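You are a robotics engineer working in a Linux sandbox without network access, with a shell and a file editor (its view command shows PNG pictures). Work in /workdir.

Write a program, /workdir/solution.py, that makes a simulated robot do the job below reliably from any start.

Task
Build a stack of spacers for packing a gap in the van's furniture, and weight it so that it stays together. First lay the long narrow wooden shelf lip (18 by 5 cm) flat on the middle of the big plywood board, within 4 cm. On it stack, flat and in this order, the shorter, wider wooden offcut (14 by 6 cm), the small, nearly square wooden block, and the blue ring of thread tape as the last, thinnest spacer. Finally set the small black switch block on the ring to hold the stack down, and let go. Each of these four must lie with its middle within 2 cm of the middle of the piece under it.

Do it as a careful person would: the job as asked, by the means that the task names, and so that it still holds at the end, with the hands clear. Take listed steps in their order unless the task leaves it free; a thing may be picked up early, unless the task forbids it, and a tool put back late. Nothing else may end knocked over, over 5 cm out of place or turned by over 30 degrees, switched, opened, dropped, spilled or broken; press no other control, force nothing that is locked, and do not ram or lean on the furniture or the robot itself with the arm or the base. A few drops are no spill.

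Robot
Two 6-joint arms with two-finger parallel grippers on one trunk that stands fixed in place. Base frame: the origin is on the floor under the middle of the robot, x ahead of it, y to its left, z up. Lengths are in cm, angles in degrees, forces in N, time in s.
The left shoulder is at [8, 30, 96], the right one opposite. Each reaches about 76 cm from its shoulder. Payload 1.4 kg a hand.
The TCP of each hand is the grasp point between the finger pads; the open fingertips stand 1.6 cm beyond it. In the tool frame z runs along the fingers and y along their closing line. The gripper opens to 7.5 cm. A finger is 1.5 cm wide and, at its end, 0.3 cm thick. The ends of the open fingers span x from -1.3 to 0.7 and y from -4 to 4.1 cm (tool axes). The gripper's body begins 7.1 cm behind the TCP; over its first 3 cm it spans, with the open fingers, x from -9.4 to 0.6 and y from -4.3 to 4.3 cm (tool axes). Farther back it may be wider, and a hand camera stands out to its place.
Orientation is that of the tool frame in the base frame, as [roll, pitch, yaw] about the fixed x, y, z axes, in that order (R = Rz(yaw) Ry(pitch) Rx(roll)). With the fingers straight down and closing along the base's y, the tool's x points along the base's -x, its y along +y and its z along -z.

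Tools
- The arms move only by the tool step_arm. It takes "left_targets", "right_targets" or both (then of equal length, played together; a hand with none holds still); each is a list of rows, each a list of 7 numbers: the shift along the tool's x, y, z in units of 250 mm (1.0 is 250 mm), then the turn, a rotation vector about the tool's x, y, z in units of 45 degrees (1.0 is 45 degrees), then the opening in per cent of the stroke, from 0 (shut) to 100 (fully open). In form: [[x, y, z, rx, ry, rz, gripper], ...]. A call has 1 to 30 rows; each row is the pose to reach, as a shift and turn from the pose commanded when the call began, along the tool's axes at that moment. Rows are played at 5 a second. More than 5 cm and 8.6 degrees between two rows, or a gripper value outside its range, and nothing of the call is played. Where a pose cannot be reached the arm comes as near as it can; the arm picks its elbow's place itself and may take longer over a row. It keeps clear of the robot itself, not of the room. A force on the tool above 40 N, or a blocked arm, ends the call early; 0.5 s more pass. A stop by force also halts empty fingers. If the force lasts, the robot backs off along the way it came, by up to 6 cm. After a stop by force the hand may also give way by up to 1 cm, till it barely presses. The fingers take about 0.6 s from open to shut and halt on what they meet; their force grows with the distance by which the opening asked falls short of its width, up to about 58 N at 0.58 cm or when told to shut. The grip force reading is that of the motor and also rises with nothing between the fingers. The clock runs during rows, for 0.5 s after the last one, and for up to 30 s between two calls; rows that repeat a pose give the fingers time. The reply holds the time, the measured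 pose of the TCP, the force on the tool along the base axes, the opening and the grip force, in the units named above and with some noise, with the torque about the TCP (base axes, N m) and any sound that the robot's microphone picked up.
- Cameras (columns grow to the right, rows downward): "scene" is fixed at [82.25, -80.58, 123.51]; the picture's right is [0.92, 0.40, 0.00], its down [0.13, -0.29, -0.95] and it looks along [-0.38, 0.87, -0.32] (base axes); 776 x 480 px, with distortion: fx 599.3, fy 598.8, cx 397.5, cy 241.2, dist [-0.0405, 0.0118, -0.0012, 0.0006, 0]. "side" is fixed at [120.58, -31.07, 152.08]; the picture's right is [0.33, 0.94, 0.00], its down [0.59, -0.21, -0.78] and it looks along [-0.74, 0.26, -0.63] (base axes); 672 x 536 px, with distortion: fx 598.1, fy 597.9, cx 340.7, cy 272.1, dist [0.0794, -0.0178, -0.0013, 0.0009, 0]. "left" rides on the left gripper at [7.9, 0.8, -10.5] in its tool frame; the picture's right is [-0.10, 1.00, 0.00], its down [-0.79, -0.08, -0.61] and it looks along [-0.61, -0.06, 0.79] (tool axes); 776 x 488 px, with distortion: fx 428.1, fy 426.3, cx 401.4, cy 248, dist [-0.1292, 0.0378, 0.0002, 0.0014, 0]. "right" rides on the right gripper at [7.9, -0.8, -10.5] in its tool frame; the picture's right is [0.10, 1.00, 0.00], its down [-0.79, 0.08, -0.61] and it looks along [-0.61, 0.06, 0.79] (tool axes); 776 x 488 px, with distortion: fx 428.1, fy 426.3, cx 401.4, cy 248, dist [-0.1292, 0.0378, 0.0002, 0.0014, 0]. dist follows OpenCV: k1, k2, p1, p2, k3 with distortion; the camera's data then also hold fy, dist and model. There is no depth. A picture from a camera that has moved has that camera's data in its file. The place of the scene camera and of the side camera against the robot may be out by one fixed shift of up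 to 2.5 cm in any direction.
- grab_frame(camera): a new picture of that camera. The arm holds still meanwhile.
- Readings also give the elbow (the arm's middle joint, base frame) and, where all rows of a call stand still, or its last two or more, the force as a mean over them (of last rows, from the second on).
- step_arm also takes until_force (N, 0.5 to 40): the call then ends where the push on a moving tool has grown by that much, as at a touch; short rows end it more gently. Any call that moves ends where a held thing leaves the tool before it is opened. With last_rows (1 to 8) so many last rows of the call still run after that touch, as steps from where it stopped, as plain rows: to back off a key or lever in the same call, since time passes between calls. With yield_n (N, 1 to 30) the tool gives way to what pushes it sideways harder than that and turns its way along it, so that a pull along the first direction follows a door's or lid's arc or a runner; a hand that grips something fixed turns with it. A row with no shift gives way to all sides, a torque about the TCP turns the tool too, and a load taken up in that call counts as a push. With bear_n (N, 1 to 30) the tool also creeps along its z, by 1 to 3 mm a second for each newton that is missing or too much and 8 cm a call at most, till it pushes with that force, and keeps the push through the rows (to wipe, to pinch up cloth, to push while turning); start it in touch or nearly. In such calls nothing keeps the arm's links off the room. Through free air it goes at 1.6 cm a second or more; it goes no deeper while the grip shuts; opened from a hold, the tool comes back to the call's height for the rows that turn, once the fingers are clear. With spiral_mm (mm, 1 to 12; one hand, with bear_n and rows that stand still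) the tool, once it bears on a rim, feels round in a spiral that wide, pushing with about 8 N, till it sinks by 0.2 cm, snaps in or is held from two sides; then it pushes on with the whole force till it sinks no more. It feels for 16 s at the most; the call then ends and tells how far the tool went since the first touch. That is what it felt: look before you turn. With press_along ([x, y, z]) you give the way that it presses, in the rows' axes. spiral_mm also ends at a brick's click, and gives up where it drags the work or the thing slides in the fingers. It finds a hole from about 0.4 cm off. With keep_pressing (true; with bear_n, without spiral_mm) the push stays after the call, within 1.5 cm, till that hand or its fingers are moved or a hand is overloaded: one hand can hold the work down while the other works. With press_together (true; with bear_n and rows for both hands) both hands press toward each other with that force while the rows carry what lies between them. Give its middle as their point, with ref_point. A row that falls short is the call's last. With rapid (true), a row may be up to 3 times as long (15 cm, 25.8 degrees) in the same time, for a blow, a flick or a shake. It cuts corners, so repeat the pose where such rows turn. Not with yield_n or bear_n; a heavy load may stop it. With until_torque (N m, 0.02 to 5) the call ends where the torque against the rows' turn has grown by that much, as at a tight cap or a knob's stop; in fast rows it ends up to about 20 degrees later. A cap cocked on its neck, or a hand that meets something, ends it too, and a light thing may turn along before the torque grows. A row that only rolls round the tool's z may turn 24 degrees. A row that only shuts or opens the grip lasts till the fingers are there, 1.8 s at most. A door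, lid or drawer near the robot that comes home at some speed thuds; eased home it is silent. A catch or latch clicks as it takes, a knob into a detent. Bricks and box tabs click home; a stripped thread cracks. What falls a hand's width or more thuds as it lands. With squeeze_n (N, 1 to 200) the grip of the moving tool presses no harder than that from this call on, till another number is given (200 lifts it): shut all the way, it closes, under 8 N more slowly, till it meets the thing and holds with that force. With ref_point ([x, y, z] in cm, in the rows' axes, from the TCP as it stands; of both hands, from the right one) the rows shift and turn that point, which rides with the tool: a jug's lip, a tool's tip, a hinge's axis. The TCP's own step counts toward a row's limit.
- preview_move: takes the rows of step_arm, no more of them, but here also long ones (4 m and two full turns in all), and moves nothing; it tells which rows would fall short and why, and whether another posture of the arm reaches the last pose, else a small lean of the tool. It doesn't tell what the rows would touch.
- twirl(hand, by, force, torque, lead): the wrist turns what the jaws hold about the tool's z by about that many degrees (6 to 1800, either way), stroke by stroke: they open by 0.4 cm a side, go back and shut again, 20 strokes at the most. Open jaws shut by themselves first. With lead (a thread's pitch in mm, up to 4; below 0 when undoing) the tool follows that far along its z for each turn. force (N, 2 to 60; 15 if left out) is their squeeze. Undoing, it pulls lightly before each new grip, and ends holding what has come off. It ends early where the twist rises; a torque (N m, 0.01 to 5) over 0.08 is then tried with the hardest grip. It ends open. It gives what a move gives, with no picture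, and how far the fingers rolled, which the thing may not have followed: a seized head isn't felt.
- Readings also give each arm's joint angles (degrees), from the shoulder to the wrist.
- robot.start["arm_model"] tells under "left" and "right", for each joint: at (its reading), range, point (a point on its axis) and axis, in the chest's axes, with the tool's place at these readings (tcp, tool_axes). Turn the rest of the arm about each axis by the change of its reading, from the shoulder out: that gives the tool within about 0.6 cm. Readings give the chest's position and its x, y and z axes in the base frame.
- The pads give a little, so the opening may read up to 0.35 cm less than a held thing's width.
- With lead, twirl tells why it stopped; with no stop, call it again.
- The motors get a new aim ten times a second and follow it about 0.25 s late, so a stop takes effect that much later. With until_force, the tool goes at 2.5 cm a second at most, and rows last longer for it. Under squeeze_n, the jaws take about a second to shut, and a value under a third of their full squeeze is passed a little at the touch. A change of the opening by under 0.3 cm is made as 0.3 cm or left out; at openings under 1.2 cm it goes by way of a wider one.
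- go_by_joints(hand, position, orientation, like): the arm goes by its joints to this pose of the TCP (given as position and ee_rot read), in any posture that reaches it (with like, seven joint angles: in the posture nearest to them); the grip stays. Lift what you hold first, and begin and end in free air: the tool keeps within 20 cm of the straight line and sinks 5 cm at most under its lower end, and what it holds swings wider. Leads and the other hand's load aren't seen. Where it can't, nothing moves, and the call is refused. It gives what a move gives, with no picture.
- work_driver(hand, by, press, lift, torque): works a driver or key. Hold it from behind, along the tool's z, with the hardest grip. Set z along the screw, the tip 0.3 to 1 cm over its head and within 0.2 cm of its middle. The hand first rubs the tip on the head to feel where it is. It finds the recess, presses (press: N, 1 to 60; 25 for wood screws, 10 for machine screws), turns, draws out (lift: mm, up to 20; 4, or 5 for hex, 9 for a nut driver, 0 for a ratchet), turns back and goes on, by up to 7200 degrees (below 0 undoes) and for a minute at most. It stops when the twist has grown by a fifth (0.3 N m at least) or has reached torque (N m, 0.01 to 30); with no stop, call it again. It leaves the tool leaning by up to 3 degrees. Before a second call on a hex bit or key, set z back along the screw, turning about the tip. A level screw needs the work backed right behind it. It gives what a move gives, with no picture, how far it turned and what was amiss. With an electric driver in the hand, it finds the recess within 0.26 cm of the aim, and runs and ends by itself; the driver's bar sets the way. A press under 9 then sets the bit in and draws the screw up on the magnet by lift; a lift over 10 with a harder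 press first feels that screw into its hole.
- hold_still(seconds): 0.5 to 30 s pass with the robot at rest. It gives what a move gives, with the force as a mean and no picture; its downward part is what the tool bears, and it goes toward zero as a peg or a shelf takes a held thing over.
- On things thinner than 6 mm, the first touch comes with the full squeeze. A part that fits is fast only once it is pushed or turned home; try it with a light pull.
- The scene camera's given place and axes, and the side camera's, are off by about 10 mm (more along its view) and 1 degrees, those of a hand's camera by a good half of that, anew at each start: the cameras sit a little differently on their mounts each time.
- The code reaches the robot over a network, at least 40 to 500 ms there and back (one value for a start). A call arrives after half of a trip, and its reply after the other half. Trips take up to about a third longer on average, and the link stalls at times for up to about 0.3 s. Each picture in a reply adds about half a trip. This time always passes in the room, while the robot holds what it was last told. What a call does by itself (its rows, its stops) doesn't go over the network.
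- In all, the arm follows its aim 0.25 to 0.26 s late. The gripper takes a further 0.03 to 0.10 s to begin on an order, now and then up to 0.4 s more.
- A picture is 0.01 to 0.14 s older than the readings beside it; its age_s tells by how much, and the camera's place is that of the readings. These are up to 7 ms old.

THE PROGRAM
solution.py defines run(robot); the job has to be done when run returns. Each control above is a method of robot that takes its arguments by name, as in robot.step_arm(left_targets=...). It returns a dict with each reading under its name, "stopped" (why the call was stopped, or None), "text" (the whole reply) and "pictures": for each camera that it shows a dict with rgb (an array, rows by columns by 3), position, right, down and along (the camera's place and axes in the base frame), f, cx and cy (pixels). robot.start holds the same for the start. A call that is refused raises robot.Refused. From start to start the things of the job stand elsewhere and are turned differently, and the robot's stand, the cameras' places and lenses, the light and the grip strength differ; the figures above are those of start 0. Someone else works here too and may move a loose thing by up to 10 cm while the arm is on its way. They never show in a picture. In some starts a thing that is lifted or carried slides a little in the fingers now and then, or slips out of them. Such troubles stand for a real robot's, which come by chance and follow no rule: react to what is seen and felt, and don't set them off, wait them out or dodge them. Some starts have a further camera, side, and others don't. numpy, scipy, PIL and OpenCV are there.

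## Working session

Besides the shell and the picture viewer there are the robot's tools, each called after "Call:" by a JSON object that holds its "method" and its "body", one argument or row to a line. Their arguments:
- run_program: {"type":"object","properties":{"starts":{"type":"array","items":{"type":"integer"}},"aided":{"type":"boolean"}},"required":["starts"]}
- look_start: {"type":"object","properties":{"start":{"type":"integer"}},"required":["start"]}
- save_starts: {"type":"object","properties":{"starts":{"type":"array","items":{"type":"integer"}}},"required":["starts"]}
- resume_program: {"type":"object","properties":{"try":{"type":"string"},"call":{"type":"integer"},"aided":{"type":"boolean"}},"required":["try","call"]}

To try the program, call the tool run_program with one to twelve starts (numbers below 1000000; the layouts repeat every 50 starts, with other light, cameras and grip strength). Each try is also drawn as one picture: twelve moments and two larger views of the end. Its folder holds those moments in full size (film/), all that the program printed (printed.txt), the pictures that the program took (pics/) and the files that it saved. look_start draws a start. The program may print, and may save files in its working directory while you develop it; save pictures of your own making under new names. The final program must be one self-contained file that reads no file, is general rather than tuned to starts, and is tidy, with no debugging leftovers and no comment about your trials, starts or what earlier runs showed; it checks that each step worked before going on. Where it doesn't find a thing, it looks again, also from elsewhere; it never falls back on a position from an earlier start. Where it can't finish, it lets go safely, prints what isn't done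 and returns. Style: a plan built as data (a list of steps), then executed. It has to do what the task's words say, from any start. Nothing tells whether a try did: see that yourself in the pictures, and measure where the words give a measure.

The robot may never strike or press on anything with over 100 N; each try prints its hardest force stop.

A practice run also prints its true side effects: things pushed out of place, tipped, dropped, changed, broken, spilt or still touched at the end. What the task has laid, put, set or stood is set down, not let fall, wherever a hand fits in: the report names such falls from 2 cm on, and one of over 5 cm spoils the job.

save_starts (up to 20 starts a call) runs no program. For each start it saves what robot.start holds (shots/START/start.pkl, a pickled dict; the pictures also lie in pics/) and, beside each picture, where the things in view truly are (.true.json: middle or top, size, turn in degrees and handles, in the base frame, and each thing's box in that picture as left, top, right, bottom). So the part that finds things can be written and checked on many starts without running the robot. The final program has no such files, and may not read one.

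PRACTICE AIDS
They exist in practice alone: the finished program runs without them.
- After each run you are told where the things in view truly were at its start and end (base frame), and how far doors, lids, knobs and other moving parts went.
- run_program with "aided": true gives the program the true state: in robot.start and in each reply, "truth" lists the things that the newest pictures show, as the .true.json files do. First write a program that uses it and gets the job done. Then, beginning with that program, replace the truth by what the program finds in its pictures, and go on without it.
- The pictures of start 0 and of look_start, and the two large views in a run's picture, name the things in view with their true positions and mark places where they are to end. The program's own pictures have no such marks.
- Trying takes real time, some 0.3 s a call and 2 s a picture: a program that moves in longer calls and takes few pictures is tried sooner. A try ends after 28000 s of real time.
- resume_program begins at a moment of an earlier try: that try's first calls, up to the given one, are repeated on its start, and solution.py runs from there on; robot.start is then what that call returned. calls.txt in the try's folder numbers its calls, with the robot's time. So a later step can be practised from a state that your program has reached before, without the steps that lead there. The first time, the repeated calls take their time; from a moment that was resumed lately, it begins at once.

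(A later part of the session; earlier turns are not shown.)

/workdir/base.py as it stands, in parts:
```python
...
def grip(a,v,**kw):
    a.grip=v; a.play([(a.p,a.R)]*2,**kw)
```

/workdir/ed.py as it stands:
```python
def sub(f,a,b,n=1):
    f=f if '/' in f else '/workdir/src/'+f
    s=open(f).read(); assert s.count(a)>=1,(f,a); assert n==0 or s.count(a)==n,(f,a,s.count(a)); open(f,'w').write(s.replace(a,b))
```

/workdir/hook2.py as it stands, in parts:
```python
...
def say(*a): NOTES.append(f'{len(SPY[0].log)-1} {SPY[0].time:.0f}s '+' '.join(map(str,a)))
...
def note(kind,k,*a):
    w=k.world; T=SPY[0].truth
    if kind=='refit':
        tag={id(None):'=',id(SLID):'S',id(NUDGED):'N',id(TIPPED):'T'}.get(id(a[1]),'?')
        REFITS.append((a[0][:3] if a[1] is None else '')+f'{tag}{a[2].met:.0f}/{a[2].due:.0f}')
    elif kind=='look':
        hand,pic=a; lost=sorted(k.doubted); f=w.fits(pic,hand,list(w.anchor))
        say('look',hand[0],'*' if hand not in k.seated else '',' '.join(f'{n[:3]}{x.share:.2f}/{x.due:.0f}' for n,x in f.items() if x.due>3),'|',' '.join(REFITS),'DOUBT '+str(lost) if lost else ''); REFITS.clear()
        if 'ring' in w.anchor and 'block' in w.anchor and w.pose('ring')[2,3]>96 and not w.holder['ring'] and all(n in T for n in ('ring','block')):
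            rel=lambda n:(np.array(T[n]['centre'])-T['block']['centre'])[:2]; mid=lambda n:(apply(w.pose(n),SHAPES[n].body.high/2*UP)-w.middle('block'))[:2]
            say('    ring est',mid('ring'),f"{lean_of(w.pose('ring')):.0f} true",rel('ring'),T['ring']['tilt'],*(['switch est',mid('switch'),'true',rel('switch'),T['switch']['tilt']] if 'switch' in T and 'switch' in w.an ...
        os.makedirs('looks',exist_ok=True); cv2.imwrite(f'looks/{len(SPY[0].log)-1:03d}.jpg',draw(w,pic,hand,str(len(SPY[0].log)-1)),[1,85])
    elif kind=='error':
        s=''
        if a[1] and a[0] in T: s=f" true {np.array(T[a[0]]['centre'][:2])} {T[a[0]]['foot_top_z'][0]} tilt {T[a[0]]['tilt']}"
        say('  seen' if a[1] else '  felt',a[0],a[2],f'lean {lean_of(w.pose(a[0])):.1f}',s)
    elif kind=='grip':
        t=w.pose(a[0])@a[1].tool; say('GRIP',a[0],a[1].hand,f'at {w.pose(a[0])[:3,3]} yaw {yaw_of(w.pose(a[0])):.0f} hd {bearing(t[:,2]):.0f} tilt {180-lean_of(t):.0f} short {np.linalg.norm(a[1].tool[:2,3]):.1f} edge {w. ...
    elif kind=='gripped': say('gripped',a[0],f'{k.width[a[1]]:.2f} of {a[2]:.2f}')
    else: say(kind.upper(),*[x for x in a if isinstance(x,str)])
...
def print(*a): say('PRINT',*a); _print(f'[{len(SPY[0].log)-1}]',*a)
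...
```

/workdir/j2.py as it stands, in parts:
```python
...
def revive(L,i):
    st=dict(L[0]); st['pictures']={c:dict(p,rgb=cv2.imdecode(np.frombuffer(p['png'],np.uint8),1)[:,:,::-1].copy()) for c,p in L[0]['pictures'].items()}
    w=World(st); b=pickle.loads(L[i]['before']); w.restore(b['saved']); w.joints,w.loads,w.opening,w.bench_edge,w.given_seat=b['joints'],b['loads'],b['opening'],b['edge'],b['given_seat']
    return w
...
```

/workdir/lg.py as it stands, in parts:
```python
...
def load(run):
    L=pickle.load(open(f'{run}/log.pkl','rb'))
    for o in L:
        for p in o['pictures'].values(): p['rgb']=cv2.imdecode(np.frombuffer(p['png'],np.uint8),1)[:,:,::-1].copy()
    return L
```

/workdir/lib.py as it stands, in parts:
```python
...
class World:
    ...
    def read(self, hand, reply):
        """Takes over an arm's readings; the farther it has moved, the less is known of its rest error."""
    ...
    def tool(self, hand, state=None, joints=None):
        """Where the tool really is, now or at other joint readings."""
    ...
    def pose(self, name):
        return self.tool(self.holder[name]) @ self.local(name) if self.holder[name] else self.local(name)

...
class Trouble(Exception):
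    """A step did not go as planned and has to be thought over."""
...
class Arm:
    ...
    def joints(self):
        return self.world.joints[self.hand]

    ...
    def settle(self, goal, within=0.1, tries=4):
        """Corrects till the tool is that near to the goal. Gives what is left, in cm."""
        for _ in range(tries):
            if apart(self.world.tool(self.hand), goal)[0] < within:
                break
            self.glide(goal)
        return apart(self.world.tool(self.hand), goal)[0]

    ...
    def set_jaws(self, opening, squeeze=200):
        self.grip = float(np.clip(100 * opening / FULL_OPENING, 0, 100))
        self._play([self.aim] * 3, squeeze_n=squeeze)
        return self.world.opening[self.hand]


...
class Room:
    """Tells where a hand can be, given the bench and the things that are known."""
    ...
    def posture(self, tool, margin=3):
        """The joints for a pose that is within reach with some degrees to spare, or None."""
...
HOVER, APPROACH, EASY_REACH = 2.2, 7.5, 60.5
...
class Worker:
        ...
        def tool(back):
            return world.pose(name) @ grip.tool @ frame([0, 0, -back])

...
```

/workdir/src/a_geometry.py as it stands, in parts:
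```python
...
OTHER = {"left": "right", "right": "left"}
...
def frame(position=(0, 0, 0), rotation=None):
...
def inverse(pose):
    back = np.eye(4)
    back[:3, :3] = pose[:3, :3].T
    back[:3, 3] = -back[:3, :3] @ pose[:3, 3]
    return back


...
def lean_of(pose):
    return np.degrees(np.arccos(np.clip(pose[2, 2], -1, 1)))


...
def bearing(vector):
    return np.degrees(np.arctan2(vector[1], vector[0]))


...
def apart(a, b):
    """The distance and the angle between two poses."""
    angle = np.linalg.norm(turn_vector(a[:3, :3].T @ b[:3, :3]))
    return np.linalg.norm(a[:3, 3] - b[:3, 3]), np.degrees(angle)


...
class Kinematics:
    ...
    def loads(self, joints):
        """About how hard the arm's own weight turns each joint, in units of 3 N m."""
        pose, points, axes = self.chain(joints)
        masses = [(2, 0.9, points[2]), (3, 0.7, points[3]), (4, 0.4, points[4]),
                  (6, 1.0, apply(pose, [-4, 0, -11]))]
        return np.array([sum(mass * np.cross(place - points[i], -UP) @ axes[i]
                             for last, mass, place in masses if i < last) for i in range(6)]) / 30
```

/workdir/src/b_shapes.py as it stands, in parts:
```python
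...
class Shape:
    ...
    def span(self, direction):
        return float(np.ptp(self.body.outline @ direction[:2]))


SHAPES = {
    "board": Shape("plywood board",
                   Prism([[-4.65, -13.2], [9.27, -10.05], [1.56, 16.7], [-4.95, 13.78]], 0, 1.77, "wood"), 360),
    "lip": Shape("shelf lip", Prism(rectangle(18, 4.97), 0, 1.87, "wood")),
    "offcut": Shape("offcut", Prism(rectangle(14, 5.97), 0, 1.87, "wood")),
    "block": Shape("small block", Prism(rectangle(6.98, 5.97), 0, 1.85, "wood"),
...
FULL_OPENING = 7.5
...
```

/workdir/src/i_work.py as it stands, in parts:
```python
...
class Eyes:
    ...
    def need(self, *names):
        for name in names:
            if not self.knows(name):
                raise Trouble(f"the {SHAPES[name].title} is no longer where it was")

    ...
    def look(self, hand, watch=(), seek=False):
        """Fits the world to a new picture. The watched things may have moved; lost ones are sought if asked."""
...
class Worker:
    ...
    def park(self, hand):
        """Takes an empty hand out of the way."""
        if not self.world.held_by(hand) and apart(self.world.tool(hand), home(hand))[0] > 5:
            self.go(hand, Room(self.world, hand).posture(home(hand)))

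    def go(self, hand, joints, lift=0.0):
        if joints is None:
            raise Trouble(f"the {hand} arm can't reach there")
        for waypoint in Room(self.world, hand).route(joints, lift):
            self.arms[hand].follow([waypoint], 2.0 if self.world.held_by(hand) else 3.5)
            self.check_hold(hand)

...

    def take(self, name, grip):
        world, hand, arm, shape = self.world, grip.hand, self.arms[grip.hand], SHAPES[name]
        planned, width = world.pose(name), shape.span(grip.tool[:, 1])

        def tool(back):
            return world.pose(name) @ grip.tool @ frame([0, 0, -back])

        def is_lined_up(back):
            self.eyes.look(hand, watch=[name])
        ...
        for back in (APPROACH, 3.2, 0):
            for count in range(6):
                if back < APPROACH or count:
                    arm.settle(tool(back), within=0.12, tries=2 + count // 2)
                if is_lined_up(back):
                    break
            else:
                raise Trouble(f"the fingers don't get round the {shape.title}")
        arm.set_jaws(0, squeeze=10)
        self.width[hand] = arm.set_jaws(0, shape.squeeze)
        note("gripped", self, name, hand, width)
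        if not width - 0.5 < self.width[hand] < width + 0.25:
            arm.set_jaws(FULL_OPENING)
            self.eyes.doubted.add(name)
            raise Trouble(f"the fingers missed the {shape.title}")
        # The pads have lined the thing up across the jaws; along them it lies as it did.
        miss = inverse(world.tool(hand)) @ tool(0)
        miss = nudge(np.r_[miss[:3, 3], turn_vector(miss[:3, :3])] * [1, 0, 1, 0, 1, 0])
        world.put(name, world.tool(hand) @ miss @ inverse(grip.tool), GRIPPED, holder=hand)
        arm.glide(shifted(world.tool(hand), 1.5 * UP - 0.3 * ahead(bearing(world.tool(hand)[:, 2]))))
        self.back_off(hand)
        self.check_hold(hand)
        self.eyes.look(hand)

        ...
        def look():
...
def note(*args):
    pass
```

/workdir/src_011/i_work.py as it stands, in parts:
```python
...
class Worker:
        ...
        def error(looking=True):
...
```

View /workdir/v/a.png

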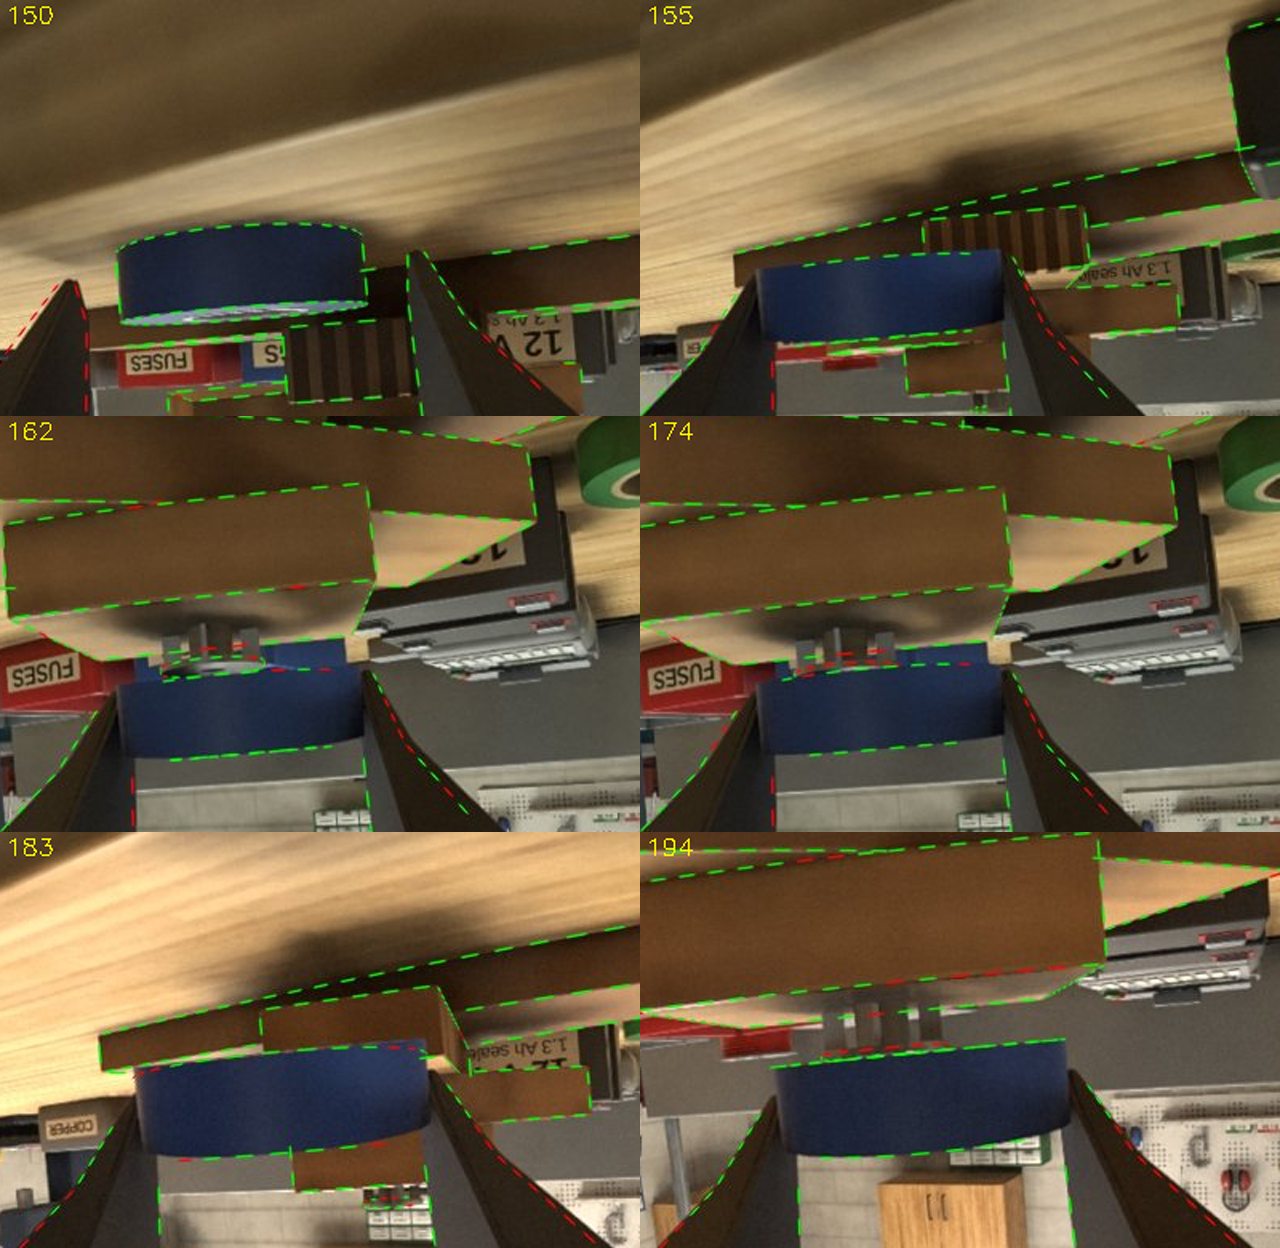

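```bash
cd /workdir; cat j2.py | head -30; cat > j11.py <<'E'
from j2 import *
L=pickle.load(open('runs/021_start10/log.pkl','rb')); h='left'
for i in range(93,140):
    w=revive(L,i+1)
    if L[i]['call']=='grab_frame':
        t=inverse(w.pose('block'))@w.tool(h); T=[x for x in L[i]['truth'] if x['name']=='mounting block'][0]
        print(i,'tool in block',t[:3,3],f'hd {bearing(t[:,2]):.1f} tilt {180-lean_of(t):.1f} roll {np.degrees(t[2,1]):.1f}',w.pose('block')[:3,3],T['centre'],T['yaw'])
    else:
        b=pickle.loads(L[i+1]['before']); print('    ',i,'lag',b['arms'][h]['aim']-w.joints[h],L[i][h+'_ft_force'],L[i][h+'_opening'])
E
OMP_NUM_THREADS=1 python3 j11.py
```

```text
from dev import *
def revive(L,i):
    st=dict(L[0]); st['pictures']={c:dict(p,rgb=cv2.imdecode(np.frombuffer(p['png'],np.uint8),1)[:,:,::-1].copy()) for c,p in L[0]['pictures'].items()}
    w=World(st); b=pickle.loads(L[i]['before']); w.restore(b['saved']); w.joints,w.loads,w.opening,w.bench_edge,w.given_seat=b['joints'],b['loads'],b['opening'],b['edge'],b['given_seat']
    return w
if __name__=='__main__':
  for s in (2,0):
    L=pickle.load(open(f'runs/011_start{s}/log.pkl','rb')); w=revive(L,len(L)-1)
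    h=w.holder['lip']; print(s,h,len(L),inverse(w.local('lip')),w.joints[h])
    tool=inverse(w.local('lip')); room=Room(w,h,without='lip',opening=7.5); sp=spots_on(w,'board',2.2)[0]
    for sl in SLANTS[:5]:
        g=flat(*sp.point,room.outward(sp.point)+sl-bearing(tool[:,2]-tool[:,0]))
        print(sl,room.of_hand(g@tool),room.of_thing('lip',shifted(g,UP)),room.posture(shifted(g@tool,HOVER*UP)))
93 tool in block [-0.11  6.53  6.68] hd -90.3 tilt 52.2 roll -0.4 [52.88 -7.   90.  ] [53.0, -7.0, 90.9] 90.0
     94 lag [-0.19  0.7  -0.43 -0.59 -0.44 -0.25] [-4.6, 4.7, -1.1] 7.51
     95 lag [-0.18  0.57  0.04 -0.34 -0.31 -0.26] [-5.7, 7.0, -2.4] 7.51
96 tool in block [-0.17  3.38  3.73] hd -90.1 tilt 51.7 roll -0.0 [53.   -6.97 90.  ] [53.0, -7.0, 90.9] 90.0
     97 lag [-0.18  1.33  0.12  0.3  -1.    0.12] [-4.1, 4.0, 1.5] 7.51
     98 lag [-0.15  1.64  0.45  1.85 -1.1   0.39] [-1.4, 0.2, 3.3] 7.51
99 tool in block [-0.39  0.07  3.31] hd -91.0 tilt 54.3 roll -1.6 [53.01 -6.97 90.  ] [53.0, -7.0, 90.9] 90.0
     100 lag [-0.17  1.91  0.39  3.05 -1.35  0.46] [2.5, -3.2, 5.1] 7.51
     101 lag [-0.16  2.08  0.57  2.98 -1.55  0.59] [-3.4, 3.5, 3.6] 7.51
102 tool in block [-0.41 -0.04  3.32] hd -90.9 tilt 54.7 roll -1.7 [53.   -6.98 90.  ] [53.0, -7.0, 90.9] 90.0
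     103 lag [-0.22  2.16  1.01  2.88 -1.84  0.63] [-2.4, 3.4, 4.7] 7.51
     104 lag [-0.16  2.14  1.48  2.81 -1.99  0.6 ] [-1.1, 1.5, 4.4] 7.51
     105 lag [-0.15  2.32  1.54  3.07 -2.14  0.76] [0.8, 0.9, 6.7] 7.51
106 tool in block [-0.34 -0.07  3.29] hd -90.6 tilt 54.5 roll -1.4 [52.99 -6.98 90.  ] [53.0, -7.0, 90.9] 90.0
     107 lag [-0.15  2.37  1.37  4.71 -2.55  1.12] [3.4, -4.1, 7.4] 7.51
     108 lag [-0.06  2.55  1.36  4.53 -2.56  1.2 ] [2.0, -3.4, 6.4] 7.51
     109 lag [ 0.19  2.58  1.68  3.95 -2.62  1.19] [3.2, -3.5, 7.2] 7.51
110 tool in block [-0.29 -0.21  3.29] hd -90.5 tilt 55.0 roll -1.5 [52.98 -6.98 90.  ] [53.0, -7.0, 90.9] 90.0
     111 lag [ 0.16  2.57  1.99  3.75 -2.77  1.2 ] [-2.5, 3.7, 5.6] 7.51
     112 lag [ 0.13  2.48  2.09  4.28 -2.91  1.24] [1.4, 0.0, 6.0] 7.51
     113 lag [-0.02  2.86  1.45  4.92 -3.01  1.4 ] [1.9, -3.7, 8.3] 7.51
     114 lag [ 0.11  2.7   0.34  3.79 -2.77  1.18] [-3.7, 4.1, 4.0] 7.51
115 tool in block [-0.29 -0.13  3.31] hd -90.5 tilt 54.8 roll -1.6 [52.96 -6.99 90.  ] [53.0, -7.0, 90.9] 90.0
     116 lag [ 0.15  2.92  1.45  4.82 -3.    1.28] [0.5, 0.1, 5.8] 7.51
     117 lag [ 0.12  2.47  1.06  3.26 -2.8   1.11] [-3.8, 5.3, 4.2] 7.51
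     118 lag [ 0.02  2.52  2.22  3.79 -2.97  0.98] [0.0, -0.7, 7.1] 7.51
     119 lag [ 0.08  2.49  2.18  4.56 -3.2   1.48] [3.7, -2.6, 7.6] 7.51
120 tool in block [-0.42 -0.3   3.29] hd -90.3 tilt 55.3 roll -1.5 [52.96 -6.99 90.  ] [53.0, -7.0, 90.9] 90.0
     121 lag [ 0.43 -0.88  0.69  0.16  0.81  0.22] [4.2, -4.2, 0.5] 7.51
     122 lag [ 0.32 -0.62  0.42  0.46  0.56  0.62] [3.1, -4.4, -0.6] 7.51
     123 lag [ 0.31  0.97 -0.61 -0.12 -0.59  0.08] [-3.1, 5.5, -1.2] 7.51
124 tool in block [-0.35  6.65  4.67] hd -90.3 tilt 50.4 roll 0.1 [52.85 -6.82 90.01] [53.0, -6.8, 90.9] 90.0
     125 lag [-0.34  0.89 -0.24 -0.93 -0.41 -0.42] [-5.1, 3.9, -0.6] 7.51
     126 lag [-0.2  -0.87 -0.44 -0.39  0.22 -0.29] [0.8, -1.2, -0.4] 7.51
127 tool in block [-0.2   3.63  3.46] hd -86.3 tilt 52.2 roll -0.1 [53.35 -6.92 90.01] [53.4, -7.0, 90.9] 86.0
     128 lag [-0.3  -0.43 -0.43  0.1  -0.34 -0.4 ] [4.8, -5.3, 0.6] 7.51
     129 lag [-0.31  0.94 -0.44  0.01  0.34 -0.44] [-2.7, 2.8, -0.1] 7.51
130 tool in block [0.23 3.6  2.64] hd -88.6 tilt 50.5 roll 1.2 [53.35 -6.93 90.01] [53.5, -7.0, 90.9] 86.0
     131 lag [-0.22 -1.29  0.41 -0.69 -0.2  -0.11] [3.2, -3.8, -0.9] 7.51
     132 lag [-0.17 -0.69 -0.65  0.17  0.38  0.21] [2.9, -3.6, -0.4] 7.51
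     133 lag [-0.14  0.89 -0.37  0.17  0.35 -0.21] [-4.1, 5.6, 0.6] 7.51
134 tool in block [0.22 3.33 2.95] hd -89.1 tilt 51.1 roll 0.9 [53.36 -6.93 90.01] [53.5, -7.0, 90.9] 86.0
     135 lag [-0.15 -0.94  0.04 -0.09 -0.47 -0.06] [3.5, -5.3, 0.1] 7.51
     136 lag [-0.15 -0.61 -0.87  0.59  0.09  0.33] [0.8, -0.1, -1.2] 7.51
     137 lag [-0.1   1.32 -0.94 -0.04 -0.02 -0.21] [-4.4, 3.7, -0.8] 7.51
138 tool in block [-0.15  3.32  3.37] hd -90.5 tilt 51.5 roll -0.3 [53.38 -6.93 90.01] [53.5, -7.0, 90.9] 86.0
     139 lag [-0.28  1.1  -0.67 -0.47 -0.04 -0.35] [-5.1, 3.8, -0.2] 7.51
```

```bash
cd /workdir; python3 - <<'E'
from ed import sub
s=open('src/i_work.py').read()
a=s.index("    def take(self, name, grip):"); b=s.index("        arm.set_jaws(0, squeeze=10)\n        self.width[hand]")
s=s[:a]+'''    def _line_up(self, name, grip):
        """Brings the open fingers round a thing in stages, with a look at each."""
        world, hand, title = self.world, grip.hand, SHAPES[name].title
        planned, play = world.pose(name), (FULL_OPENING - SHAPES[name].span(grip.tool[:, 1])) / 2
        stages = [(APPROACH, [2, 2, 2]), (3.2, [0.35, min(0.35, play / 2), 0.35]), (0, [0.25, 0.3, 0.25])]

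        def tool(stage):
            return world.pose(name) @ grip.tool @ frame([0, 0, -stages[stage][0]])

        self.park(OTHER[hand])
        self.go(hand, Room(world, hand).posture(tool(0), margin=1))
        stage = 0
        for count in range(16):
            self.eyes.look(hand, watch=[name])
            self.eyes.need(name)
            if np.greater(apart(planned, world.pose(name)), (2, 12)).any():
                raise Trouble(f"the {title} has been moved")
            error, (back, allowed) = inverse(tool(stage)) @ world.tool(hand), stages[stage]
            note("lineup", self, name, back, error)
            if (abs(error[:3, 3]) < allowed).all() and apart(error, np.eye(4))[1] < 2.5 + back:
                if not back:
                    return
                stage += 1
            elif not back and error[2, 3] < -0.9:      # a finger has come down on the thing
                stage -= 1
            self.arms[hand].settle(tool(stage), within=0.12, tries=2 + count // 5)
        raise Trouble(f"the fingers don't get round the {title}")

    def take(self, name, grip):
        world, hand, arm, shape = self.world, grip.hand, self.arms[grip.hand], SHAPES[name]
        width = shape.span(grip.tool[:, 1])
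        self._line_up(name, grip)
'''+s[b:]
s=s.replace("miss = inverse(world.tool(hand)) @ tool(0)","miss = inverse(world.tool(hand)) @ world.pose(name) @ grip.tool")
open('src/i_work.py','w').write(s)
sub('./hook2.py',"    elif kind=='gripped':","    elif kind=='lineup': say('  lineup',a[1],a[2][:3,3],f'{apart(a[2],np.eye(4))[1]:.1f}')\n    elif kind=='gripped':")
E
./mk.sh; sed -n '/def take/,/def lay/p' src/i_work.py
```

```text
    def take(self, name, grip):
        world, hand, arm, shape = self.world, grip.hand, self.arms[grip.hand], SHAPES[name]
        width = shape.span(grip.tool[:, 1])
        self._line_up(name, grip)
        arm.set_jaws(0, squeeze=10)
        self.width[hand] = arm.set_jaws(0, shape.squeeze)
        note("gripped", self, name, hand, width)
        if not width - 0.5 < self.width[hand] < width + 0.25:
            arm.set_jaws(FULL_OPENING)
            self.eyes.doubted.add(name)
            raise Trouble(f"the fingers missed the {shape.title}")
        # The pads have lined the thing up across the jaws; along them it lies as it did.
        miss = inverse(world.tool(hand)) @ world.pose(name) @ grip.tool
        miss = nudge(np.r_[miss[:3, 3], turn_vector(miss[:3, :3])] * [1, 0, 1, 0, 1, 0])
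        world.put(name, world.tool(hand) @ miss @ inverse(grip.tool), GRIPPED, holder=hand)
        arm.glide(shifted(world.tool(hand), 1.5 * UP - 0.3 * ahead(bearing(world.tool(hand)[:, 2]))))
        self.back_off(hand)
        self.check_hold(hand)
        self.eyes.look(hand)

    def lay(self, name, spots, aim):
```

Call:
{"method": "run_program", "body": {
  "starts": [17,18,19,20,21,22,23,24,25,26],
  "aided": true
}}

```text
start 17: the program ran to its end; ended at 388 s after 215 calls; force stops 0; side effects: none; picture: runs/022_start17/film.png
truly, at the start (base frame, cm): shelf lip middle [56.4, 32.7, 90.9], turned -85.0 degrees; plywood offcut middle [60.7, -1.8, 90.9], turned 42.0 degrees; bamboo offcut middle [51.0, -26.1, 90.9], turned 180.0 degrees; mounting block middle [48.0, -12.0, 90.9], turned 90.0 degrees; thread tape middle [48.0, 0.0, 90.8], turned 90.0 degrees; switch block middle [48.0, 12.0, 91.5], turned 90.0 degrees; first pronged nut middle [48.0, -12.0, 92.5], slid to 0.0 (shut 0.0, open 0.8); relays drawer middle [63.5, -9.3, 74.8], slid to 0.0 (shut 0.0, open 36.8); strip fuse middle [72.0, 37.0, 90.6], turned -93.0 degrees; main bench second door middle [46.9, 39.2, 48.4], turned to 0.0 degrees (shut 0.0, open 105.0)
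truly, at the end (base frame, cm): shelf lip middle [59.5, -1.2, 92.7], turned -55.0 degrees; plywood offcut middle [60.7, -1.8, 90.9], turned 42.0 degrees; bamboo offcut middle [59.5, -1.1, 94.6], turned -140.0 degrees; mounting block middle [59.5, -0.9, 96.5], turned 29.0 degrees; thread tape middle [59.7, -0.1, 99.2], turned 83.0 degrees; switch block middle [59.6, -1.2, 101.5], turned 119.0 degrees; strip fuse middle [72.0, 37.0, 90.6], turned -93.0 degrees; strip fuse middle [76.0, 37.0, 90.6], turned -93.0 degrees; first pronged nut middle [59.5, -0.9, 98.1], slid to 0.0 (shut 0.0, open 0.8); wire connector middle [72.0, -12.0, 90.8], turned -60.0 degrees; pliers drawer middle [63.8, -57.8, 76.5], slid to 0.0 (shut 0.0, open 36.8); test probe middle [76.5, 24.5, 90.5], turned 180.0 degrees
truly, parts that move: first pronged nut slides from 0 (shut) to 8 (open) mm: 0 at the start, 0 to 0 on the way, 0 at the end; relays drawer slides from 0 (shut) to 368 (open) mm: 0 at the start, 0 to 0 on the way, 0 at the end; main bench second door turns from 0 (shut) to 105 (open) degrees: 0 at the start, 0 to 0 on the way, 0 at the end; pliers drawer slides from 0 (shut) to 368 (open) mm: 0 at the start, 0 to 0 on the way, 0 at the end

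start 18: the program ran to its end; ended at 283 s after 176 calls; force stops 0; side effects: none; picture: runs/022_start18/film.png
truly, at the start (base frame, cm): shelf lip middle [52.6, 36.6, 90.9], turned -180.0 degrees; plywood offcut middle [60.7, -1.8, 90.9], turned 42.0 degrees; bamboo offcut middle [50.6, -25.2, 90.9], turned 180.0 degrees; mounting block middle [48.0, -12.0, 90.9], turned 90.0 degrees; thread tape middle [48.0, 0.0, 90.8], turned 90.0 degrees; switch block middle [48.0, 12.0, 91.5], turned 90.0 degrees; first pronged nut middle [48.0, -12.0, 92.5], slid to 0.0 (shut 0.0, open 0.8); battery lead middle [71.5, 65.1, 90.9], turned -90.0 degrees; relays drawer middle [63.5, -9.3, 74.8], slid to 0.0 (shut 0.0, open 36.8); strip fuse middle [72.0, 37.0, 90.6], turned -93.0 degrees; battery lead middle [75.5, 65.1, 90.9], turned -90.0 degrees; pliers drawer middle [63.8, -57.8, 76.5], slid to 0.0 (shut 0.0, open 36.8)
truly, at the end (base frame, cm): shelf lip middle [59.4, -1.7, 92.7], turned 113.0 degrees; plywood offcut middle [60.7, -1.8, 90.9], turned 42.0 degrees; bamboo offcut middle [59.6, -1.7, 94.6], turned -140.0 degrees; mounting block middle [59.7, -1.8, 96.5], turned 28.0 degrees; thread tape middle [60.2, -1.0, 99.2], turned 79.0 degrees; switch block middle [59.7, -2.3, 101.5], turned 117.0 degrees; strip fuse middle [72.0, 37.0, 90.6], turned -93.0 degrees; strip fuse middle [76.0, 37.0, 90.6], turned -93.0 degrees; first pronged nut middle [59.7, -1.8, 98.1], slid to 0.0 (shut 0.0, open 0.8); test probe middle [76.5, 24.5, 90.5], turned 180.0 degrees
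truly, parts that move: first pronged nut slides from 0 (shut) to 8 (open) mm: 0 at the start, 0 to 0 on the way, 0 at the end; relays drawer slides from 0 (shut) to 368 (open) mm: 0 at the start, 0 to 0 on the way, 0 at the end; pliers drawer slides from 0 (shut) to 368 (open) mm: 0 at the start, 0 to 0 on the way, 0 at the end

start 19: the program ran to its end; ended at 332 s after 210 calls; force stops 0; side effects: none; picture: runs/022_start19/film.png
truly, at the start (base frame, cm): shelf lip middle [52.7, 24.9, 90.9], turned -163.0 degrees; plywood offcut middle [60.7, -1.8, 90.9], turned 42.0 degrees; bamboo offcut middle [53.0, -31.3, 90.9], turned 180.0 degrees; mounting block middle [48.0, -12.0, 90.9], turned 90.0 degrees; thread tape middle [48.0, 0.0, 90.8], turned 90.0 degrees; switch block middle [48.0, 12.0, 91.5], turned 90.0 degrees; first pronged nut middle [48.0, -12.0, 92.5], slid to 0.0 (shut 0.0, open 0.8); relays drawer middle [63.5, -9.3, 74.8], slid to 0.0 (shut 0.0, open 36.8); strip fuse middle [72.0, 37.0, 90.6], turned -93.0 degrees; main bench second door middle [46.9, 39.2, 48.4], turned to 0.0 degrees (shut 0.0, open 105.0); pliers drawer middle [63.8, -57.8, 76.5], slid to 0.0 (shut 0.0, open 36.8)
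truly, at the end (base frame, cm): shelf lip middle [60.1, -1.5, 92.7], turned 114.0 degrees; plywood offcut middle [60.7, -1.8, 90.9], turned 42.0 degrees; bamboo offcut middle [59.8, -1.4, 94.6], turned -140.0 degrees; mounting block middle [59.9, -1.5, 96.5], turned 29.0 degrees; thread tape middle [60.0, -0.5, 99.2], turned 80.0 degrees; switch block middle [60.0, -1.8, 101.5], turned 116.0 degrees; strip fuse middle [72.0, 37.0, 90.6], turned -93.0 degrees; first pronged nut middle [59.9, -1.5, 98.1], slid to 0.0 (shut 0.0, open 0.8); strip fuse middle [76.0, 37.0, 90.6], turned -93.0 degrees; wire connector middle [72.0, -12.0, 90.8], turned -60.0 degrees; pliers drawer middle [63.8, -57.8, 76.5], slid to 0.0 (shut 0.0, open 36.8); wire connector middle [75.0, -16.0, 90.8], turned -100.0 degrees
truly, parts that move: first pronged nut slides from 0 (shut) to 8 (open) mm: 0 at the start, 0 to 0 on the way, 0 at the end; relays drawer slides from 0 (shut) to 368 (open) mm: 0 at the start, 0 to 0 on the way, 0 at the end; main bench second door turns from 0 (shut) to 105 (open) degrees: 0 at the start, 0 to 0 on the way, 0 at the end; pliers drawer slides from 0 (shut) to 368 (open) mm: 0 at the start, 0 to 0 on the way, 0 at the end; tapes drawer slides from 0 (shut) to 368 (open) mm: 0 at the start, 0 to 0 on the way, 0 at the end
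[55] Trouble: the offcut is no longer where it was

start 20: the program ran to its end; ended at 482 s after 250 calls; force stops 0; side effects: none; picture: runs/022_start20/film.png
truly, at the start (base frame, cm): shelf lip middle [63.8, 29.1, 90.9], turned -76.0 degrees; plywood offcut middle [65.7, -1.8, 90.9], turned 42.0 degrees; bamboo offcut middle [60.0, -28.2, 90.9], turned 180.0 degrees; mounting block middle [53.0, -12.0, 90.9], turned 90.0 degrees; thread tape middle [53.0, 0.0, 90.8], turned 90.0 degrees; switch block middle [53.0, 12.0, 91.5], turned 90.0 degrees; first pronged nut middle [53.0, -12.0, 92.5], slid to 0.0 (shut 0.0, open 0.8); strip fuse middle [77.0, 37.0, 90.6], turned -93.0 degrees; relays drawer middle [68.5, -9.3, 74.8], slid to 0.0 (shut 0.0, open 36.8); wire connector middle [77.0, -12.0, 90.8], turned -60.0 degrees; pliers drawer middle [68.8, -57.8, 76.5], slid to 0.0 (shut 0.0, open 36.8); strip fuse middle [81.0, 37.0, 90.6], turned -93.0 degrees; insulating tape middle [77.0, 9.0, 90.9], turned -90.0 degrees; wire connector middle [80.0, -16.0, 90.8], turned -100.0 degrees; main bench second door middle [51.9, 39.2, 48.4], turned to 0.0 degrees (shut 0.0, open 105.0); test probe middle [81.5, 24.5, 90.5], turned 180.0 degrees
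truly, at the end (base frame, cm): shelf lip middle [64.3, -1.5, 92.7], turned -53.0 degrees; plywood offcut middle [65.7, -1.8, 90.9], turned 42.0 degrees; bamboo offcut middle [63.6, -1.5, 94.6], turned -130.0 degrees; mounting block middle [63.3, -1.4, 96.5], turned 116.0 degrees; thread tape middle [63.6, -0.7, 99.2], turned 90.0 degrees; switch block middle [63.0, -1.8, 101.5], turned 60.0 degrees; strip fuse middle [77.0, 37.0, 90.6], turned -93.0 degrees; first pronged nut middle [63.3, -1.4, 98.1], slid to 0.0 (shut 0.0, open 0.8)
truly, parts that move: first pronged nut slides from 0 (shut) to 8 (open) mm: 0 at the start, 0 to 0 on the way, 0 at the end; relays drawer slides from 0 (shut) to 368 (open) mm: 0 at the start, 0 to 0 on the way, 0 at the end; pliers drawer slides from 0 (shut) to 368 (open) mm: 0 at the start, 0 to 0 on the way, 0 at the end; main bench second door turns from 0 (shut) to 105 (open) degrees: 0 at the start, 0 to 0 on the way, 0 at the end; boxes drawer slides from 0 (shut) to 368 (open) mm: 0 at the start, 0 to 0 on the way, 0 at the end
[19] Trouble: the shelf lip has been moved
[69] Trouble: the plywood board is no longer where it was
[213] Trouble: the fingers missed the switch block

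start 21: the program ran to its end; ended at 289 s after 178 calls; force stops 0; side effects: none; picture: runs/022_start21/film.png
truly, at the start (base frame, cm): shelf lip middle [49.1, 34.3, 90.9], turned -160.0 degrees; plywood offcut middle [55.7, 3.2, 90.9], turned 42.0 degrees; bamboo offcut middle [46.7, -21.2, 90.9], turned 180.0 degrees; mounting block middle [43.0, -7.0, 90.9], turned 90.0 degrees; thread tape middle [43.0, 5.0, 90.8], turned 90.0 degrees; switch block middle [43.0, 17.0, 91.5], turned 90.0 degrees; first pronged nut middle [43.0, -7.0, 92.5], slid to 0.0 (shut 0.0, open 0.8); pliers drawer middle [58.8, -52.8, 76.5], slid to 0.0 (shut 0.0, open 36.8); strip fuse middle [67.0, 42.0, 90.6], turned -93.0 degrees; insulating tape middle [67.0, 14.0, 90.9], turned -90.0 degrees; relays drawer middle [58.5, -4.3, 74.8], slid to 0.0 (shut 0.0, open 36.8); test probe middle [71.5, 29.5, 90.5], turned 180.0 degrees; strip fuse middle [71.0, 42.0, 90.6], turned -93.0 degrees; wire connector middle [67.0, -7.0, 90.8], turned -60.0 degrees; test probe middle [71.5, 22.5, 90.5], turned -180.0 degrees; wire connector middle [70.0, -11.0, 90.8], turned -100.0 degrees
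truly, at the end (base frame, cm): shelf lip middle [56.5, 3.8, 92.7], turned 130.0 degrees; plywood offcut middle [55.7, 3.2, 90.9], turned 42.0 degrees; bamboo offcut middle [56.5, 3.9, 94.6], turned -146.0 degrees; mounting block middle [56.5, 4.0, 96.5], turned 34.0 degrees; thread tape middle [56.5, 4.9, 99.1], turned 97.0 degrees; switch block middle [43.0, 17.0, 91.5], turned 90.0 degrees; strip fuse middle [67.0, 42.0, 90.6], turned -93.0 degrees; strip fuse middle [71.0, 42.0, 90.6], turned -93.0 degrees; first pronged nut middle [56.5, 4.0, 98.1], slid to 0.0 (shut 0.0, open 0.8); puck light middle [68.0, -55.0, 90.8], turned -90.0 degrees; test probe middle [71.5, 29.5, 90.5], turned 180.0 degrees; pliers drawer middle [58.8, -52.8, 76.5], slid to 0.0 (shut 0.0, open 36.8); insulating tape middle [67.0, 14.0, 90.9], turned -90.0 degrees; test probe middle [71.5, 22.5, 90.5], turned -180.0 degrees; cable lug middle [75.0, 39.9, 90.7], turned -75.0 degrees; wire connector middle [70.0, -11.0, 90.8], turned -100.0 degrees
truly, parts that move: first pronged nut slides from 0 (shut) to 8 (open) mm: 0 at the start, 0 to 0 on the way, 0 at the end; pliers drawer slides from 0 (shut) to 368 (open) mm: 0 at the start, 0 to 0 on the way, 0 at the end; relays drawer slides from 0 (shut) to 368 (open) mm: 0 at the start, 0 to 0 on the way, 0 at the end
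[27] Trouble: the shelf lip is no longer where it was
[176] Trouble: the switch block is out of reach
[176] Trouble: the switch block is out of reach
[176] Trouble: the switch block is out of reach
[176] Trouble: the switch block is out of reach
[178] Not done: the tape ring on the small block
[178] Not done: the switch block on the tape ring

start 22: the program ran to its end; ended at 317 s after 194 calls; force stops 0; side effects: none; picture: runs/022_start22/film.png
truly, at the start (base frame, cm): shelf lip middle [53.9, 22.2, 90.9], turned 27.0 degrees; plywood offcut middle [60.7, -6.8, 90.9], turned 42.0 degrees; bamboo offcut middle [51.7, -35.4, 90.9], turned 180.0 degrees; mounting block middle [48.0, -17.0, 90.9], turned 90.0 degrees; thread tape middle [48.0, -5.0, 90.8], turned 90.0 degrees; switch block middle [48.0, 7.0, 91.5], turned 90.0 degrees; first pronged nut middle [48.0, -17.0, 92.5], slid to 0.0 (shut 0.0, open 0.8); relays drawer middle [63.5, -14.3, 74.8], slid to 0.0 (shut 0.0, open 36.8); strip fuse middle [72.0, 32.0, 90.6], turned -93.0 degrees; wire connector middle [72.0, -17.0, 90.8], turned -60.0 degrees; main bench second door middle [46.9, 34.2, 48.4], turned to 0.0 degrees (shut 0.0, open 105.0)
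truly, at the end (base frame, cm): shelf lip middle [61.8, -6.4, 92.7], turned -56.0 degrees; plywood offcut middle [60.7, -6.8, 90.9], turned 42.0 degrees; bamboo offcut middle [62.1, -6.5, 94.6], turned -157.0 degrees; mounting block middle [62.1, -6.4, 96.5], turned 23.0 degrees; thread tape middle [62.3, -5.7, 99.2], turned 83.0 degrees; switch block middle [62.1, -6.8, 101.5], turned 112.0 degrees; strip fuse middle [72.0, 32.0, 90.6], turned -93.0 degrees; first pronged nut middle [62.1, -6.4, 98.1], slid to 0.0 (shut 0.0, open 0.8); strip fuse middle [76.0, 32.0, 90.6], turned -93.0 degrees; wire connector middle [72.0, -17.0, 90.8], turned -60.0 degrees; wire connector middle [75.0, -21.0, 90.8], turned -100.0 degrees; battery lead middle [71.5, 60.1, 90.9], turned -90.0 degrees
truly, parts that move: first pronged nut slides from 0 (shut) to 8 (open) mm: 0 at the start, 0 to 0 on the way, 0 at the end; relays drawer slides from 0 (shut) to 368 (open) mm: 0 at the start, 0 to 0 on the way, 0 at the end; main bench second door turns from 0 (shut) to 105 (open) degrees: 0 at the start, 0 to 0 on the way, 0 at the end; pliers drawer slides from 0 (shut) to 368 (open) mm: 0 at the start, 0 to 0 on the way, 0 at the end
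[107] Trouble: the offcut is no longer where it was
[120] Trouble: the offcut is no longer where it was

start 23: the program ran to its end; ended at 415 s after 239 calls; force stops 0; side effects: none; picture: runs/022_start23/film.png
truly, at the start (base frame, cm): shelf lip middle [50.4, 27.1, 90.9], turned -136.0 degrees; plywood offcut middle [60.7, -1.8, 90.9], turned 42.0 degrees; bamboo offcut middle [51.1, -29.4, 90.9], turned 180.0 degrees; mounting block middle [48.0, -12.0, 90.9], turned 90.0 degrees; thread tape middle [48.0, 0.0, 90.8], turned 90.0 degrees; switch block middle [48.0, 12.0, 91.5], turned 90.0 degrees; first pronged nut middle [48.0, -12.0, 92.5], slid to 0.0 (shut 0.0, open 0.8); relays drawer middle [63.5, -9.3, 74.8], slid to 0.0 (shut 0.0, open 36.8); strip fuse middle [72.0, 37.0, 90.6], turned -93.0 degrees; main bench second door middle [46.9, 39.2, 48.4], turned to 0.0 degrees (shut 0.0, open 105.0); pliers drawer middle [63.8, -57.8, 76.5], slid to 0.0 (shut 0.0, open 36.8)
truly, at the end (base frame, cm): shelf lip middle [59.5, -1.4, 92.7], turned -116.0 degrees; plywood offcut middle [60.7, -1.8, 90.9], turned 42.0 degrees; bamboo offcut middle [59.8, -0.7, 94.6], turned -139.0 degrees; mounting block middle [59.2, -0.7, 96.5], turned 41.0 degrees; thread tape middle [59.6, 0.1, 99.2], turned 80.0 degrees; switch block middle [59.1, -1.0, 101.5], turned 60.0 degrees; strip fuse middle [72.0, 37.0, 90.6], turned -93.0 degrees; strip fuse middle [76.0, 37.0, 90.6], turned -93.0 degrees; first pronged nut middle [59.2, -0.7, 98.1], slid to 0.0 (shut 0.0, open 0.8); test probe middle [76.5, 24.5, 90.5], turned 180.0 degrees; pliers drawer middle [63.8, -57.8, 76.5], slid to 0.0 (shut 0.0, open 36.8); wire connector middle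 [72.0, -12.0, 90.8], turned -60.0 degrees
truly, parts that move: first pronged nut slides from 0 (shut) to 8 (open) mm: 0 at the start, 0 to 0 on the way, 0 at the end; relays drawer slides from 0 (shut) to 368 (open) mm: 0 at the start, 0 to 0 on the way, 0 at the end; main bench second door turns from 0 (shut) to 105 (open) degrees: 0 at the start, 0 to 0 on the way, 0 at the end; pliers drawer slides from 0 (shut) to 368 (open) mm: 0 at the start, 0 to 0 on the way, 0 at the end
[32] Trouble: the left arm was stopped: stopped in row 3 (left hand): the held thing left the tool; the commanded pose is now the measured one
[33] Trouble: the shelf lip has slipped out of the fingers
[53] Trouble: the right arm was stopped: stopped in row 6 (right hand): the held thing left the tool; the commanded pose is now the measured one
[54] Trouble: the shelf lip has slipped out of the fingers

start 24: the program ran to its end; ended at 602 s after 264 calls; force stops 0; side effects: none; picture: runs/022_start24/film.png
truly, at the start (base frame, cm): shelf lip middle [52.9, 33.7, 90.9], turned 60.0 degrees; plywood offcut middle [60.7, -1.8, 90.9], turned 42.0 degrees; bamboo offcut middle [55.3, -31.6, 90.9], turned 180.0 degrees; mounting block middle [48.0, -12.0, 90.9], turned 90.0 degrees; thread tape middle [48.0, 0.0, 90.8], turned 90.0 degrees; switch block middle [48.0, 12.0, 91.5], turned 90.0 degrees; first pronged nut middle [48.0, -12.0, 92.5], slid to 0.0 (shut 0.0, open 0.8); relays drawer middle [63.5, -9.3, 74.8], slid to 0.0 (shut 0.0, open 36.8); strip fuse middle [72.0, 37.0, 90.6], turned -93.0 degrees; pliers drawer middle [63.8, -57.8, 76.5], slid to 0.0 (shut 0.0, open 36.8); main bench second door middle [46.9, 39.2, 48.4], turned to 0.0 degrees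 (shut 0.0, open 105.0)
truly, at the end (base frame, cm): shelf lip middle [59.8, -1.5, 92.7], turned -66.0 degrees; plywood offcut middle [60.7, -1.8, 90.9], turned 42.0 degrees; bamboo offcut middle [59.5, -1.5, 94.6], turned -140.0 degrees; mounting block middle [59.5, -1.3, 96.5], turned 29.0 degrees; thread tape middle [59.8, -0.2, 99.2], turned 82.0 degrees; switch block middle [59.8, -1.6, 101.5], turned 119.0 degrees; strip fuse middle [72.0, 37.0, 90.6], turned -93.0 degrees; first pronged nut middle [59.5, -1.3, 98.1], slid to 0.0 (shut 0.0, open 0.8); strip fuse middle [76.0, 37.0, 90.6], turned -93.0 degrees; wire connector middle [72.0, -12.0, 90.8], turned -60.0 degrees; pliers drawer middle [63.8, -57.8, 76.5], slid to 0.0 (shut 0.0, open 36.8); test probe middle [76.5, 24.5, 90.5], turned 180.0 degrees; wire connector middle [75.0, -16.0, 90.8], turned -100.0 degrees
truly, parts that move: first pronged nut slides from 0 (shut) to 8 (open) mm: 0 at the start, 0 to 0 on the way, 0 at the end; relays drawer slides from 0 (shut) to 368 (open) mm: 0 at the start, 0 to 0 on the way, 0 at the end; pliers drawer slides from 0 (shut) to 368 (open) mm: 0 at the start, 0 to 0 on the way, 0 at the end; main bench second door turns from 0 (shut) to 105 (open) degrees: 0 at the start, 0 to 0 on the way, 0 at the end
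[21] Trouble: the shelf lip is no longer where it was
[60] Trouble: the left arm was stopped: stopped in row 9 (left hand): the held thing left the tool; the commanded pose is now the measured one
[61] Trouble: the shelf lip has slipped out of the fingers
[80] Trouble: the left arm was stopped: stopped in row 9 (left hand): the held thing left the tool; the commanded pose is now the measured one
[81] Trouble: the shelf lip has slipped out of the fingers

start 25: the program ran to its end; ended at 315 s after 176 calls; force stops 0; side effects: none; picture: runs/022_start25/film.png
truly, at the start (base frame, cm): shelf lip middle [61.3, 32.5, 90.9], turned -58.0 degrees; plywood offcut middle [60.7, -1.8, 90.9], turned 42.0 degrees; bamboo offcut middle [56.5, -33.8, 90.9], turned 180.0 degrees; mounting block middle [48.0, -12.0, 90.9], turned 90.0 degrees; thread tape middle [48.0, 0.0, 90.8], turned 90.0 degrees; switch block middle [48.0, 12.0, 91.5], turned 90.0 degrees; first pronged nut middle [48.0, -12.0, 92.5], slid to 0.0 (shut 0.0, open 0.8); relays drawer middle [63.5, -9.3, 74.8], slid to 0.0 (shut 0.0, open 36.8); strip fuse middle [72.0, 37.0, 90.6], turned -93.0 degrees; main bench second door middle [46.9, 39.2, 48.4], turned to 0.0 degrees (shut 0.0, open 105.0)
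truly, at the end (base frame, cm): shelf lip middle [59.8, -1.9, 92.7], turned -66.0 degrees; plywood offcut middle [60.7, -1.8, 90.9], turned 42.0 degrees; bamboo offcut middle [59.6, -1.9, 94.6], turned -141.0 degrees; mounting block middle [60.1, -1.8, 96.5], turned 28.0 degrees; thread tape middle [60.5, -1.3, 99.2], turned 95.0 degrees; switch block middle [60.1, -2.1, 101.5], turned 118.0 degrees; strip fuse middle [72.0, 37.0, 90.6], turned -93.0 degrees; strip fuse middle [76.0, 37.0, 90.6], turned -93.0 degrees; first pronged nut middle [60.1, -1.8, 98.1], slid to 0.0 (shut 0.0, open 0.8); test probe middle [76.5, 24.5, 90.5], turned 180.0 degrees; pliers drawer middle [63.8, -57.8, 76.5], slid to 0.0 (shut 0.0, open 36.8); wire connector middle [72.0, -12.0, 90.8], turned -60.0 degrees
truly, parts that move: first pronged nut slides from 0 (shut) to 8 (open) mm: 0 at the start, 0 to 0 on the way, 0 at the end; relays drawer slides from 0 (shut) to 368 (open) mm: 0 at the start, 0 to 0 on the way, 0 at the end; main bench second door turns from 0 (shut) to 105 (open) degrees: 0 at the start, 0 to 0 on the way, 0 at the end; pliers drawer slides from 0 (shut) to 368 (open) mm: 0 at the start, 0 to 0 on the way, 0 at the end

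start 26: the program ran to its end; ended at 437 s after 243 calls; force stops 0; side effects: none; picture: runs/022_start26/film.png
truly, at the start (base frame, cm): shelf lip middle [64.9, 32.1, 90.9], turned 126.0 degrees; plywood offcut middle [65.7, 3.2, 90.9], turned 42.0 degrees; bamboo offcut middle [60.8, -25.4, 90.9], turned 180.0 degrees; mounting block middle [53.0, -7.0, 90.9], turned 90.0 degrees; thread tape middle [53.0, 5.0, 90.8], turned 90.0 degrees; switch block middle [53.0, 17.0, 91.5], turned 90.0 degrees; first pronged nut middle [53.0, -7.0, 92.5], slid to 0.0 (shut 0.0, open 0.8); pliers drawer middle [68.8, -52.8, 76.5], slid to 0.0 (shut 0.0, open 36.8); strip fuse middle [77.0, 42.0, 90.6], turned -93.0 degrees; insulating tape middle [77.0, 14.0, 90.9], turned -90.0 degrees; relays drawer middle [68.5, -4.3, 74.8], slid to 0.0 (shut 0.0, open 36.8); test probe middle [81.5, 29.5, 90.5], turned 180.0 degrees; strip fuse middle [81.0, 42.0, 90.6], turned -93.0 degrees; test probe middle [81.5, 22.5, 90.5], turned -180.0 degrees; wire connector middle [77.0, -7.0, 90.8], turned -60.0 degrees; wire connector middle [80.0, -11.0, 90.8], turned -100.0 degrees
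truly, at the end (base frame, cm): shelf lip middle [64.3, 3.4, 92.7], turned 144.0 degrees; plywood offcut middle [65.7, 3.2, 90.9], turned 42.0 degrees; bamboo offcut middle [63.7, 3.3, 94.6], turned -138.0 degrees; mounting block middle [63.3, 3.6, 96.5], turned 31.0 degrees; thread tape middle [63.5, 4.3, 99.2], turned 96.0 degrees; switch block middle [63.4, 3.0, 101.5], turned 65.0 degrees; first pronged nut middle [63.3, 3.6, 98.1], slid to 0.0 (shut 0.0, open 0.8); strip fuse middle [77.0, 42.0, 90.6], turned -93.0 degrees
truly, parts that move: first pronged nut slides from 0 (shut) to 8 (open) mm: 0 at the start, 0 to 0 on the way, 0 at the end; pliers drawer slides from 0 (shut) to 368 (open) mm: 0 at the start, 0 to 0 on the way, 0 at the end; relays drawer slides from 0 (shut) to 368 (open) mm: 0 at the start, 0 to 0 on the way, 0 at the end
[19] Trouble: the shelf lip has been moved
[128] Trouble: the place for the small block has been moved
[145] Trouble: the offcut has been moved
[209] Trouble: the switch block is no longer where it was
[210] Trouble: the left arm has no free way
```

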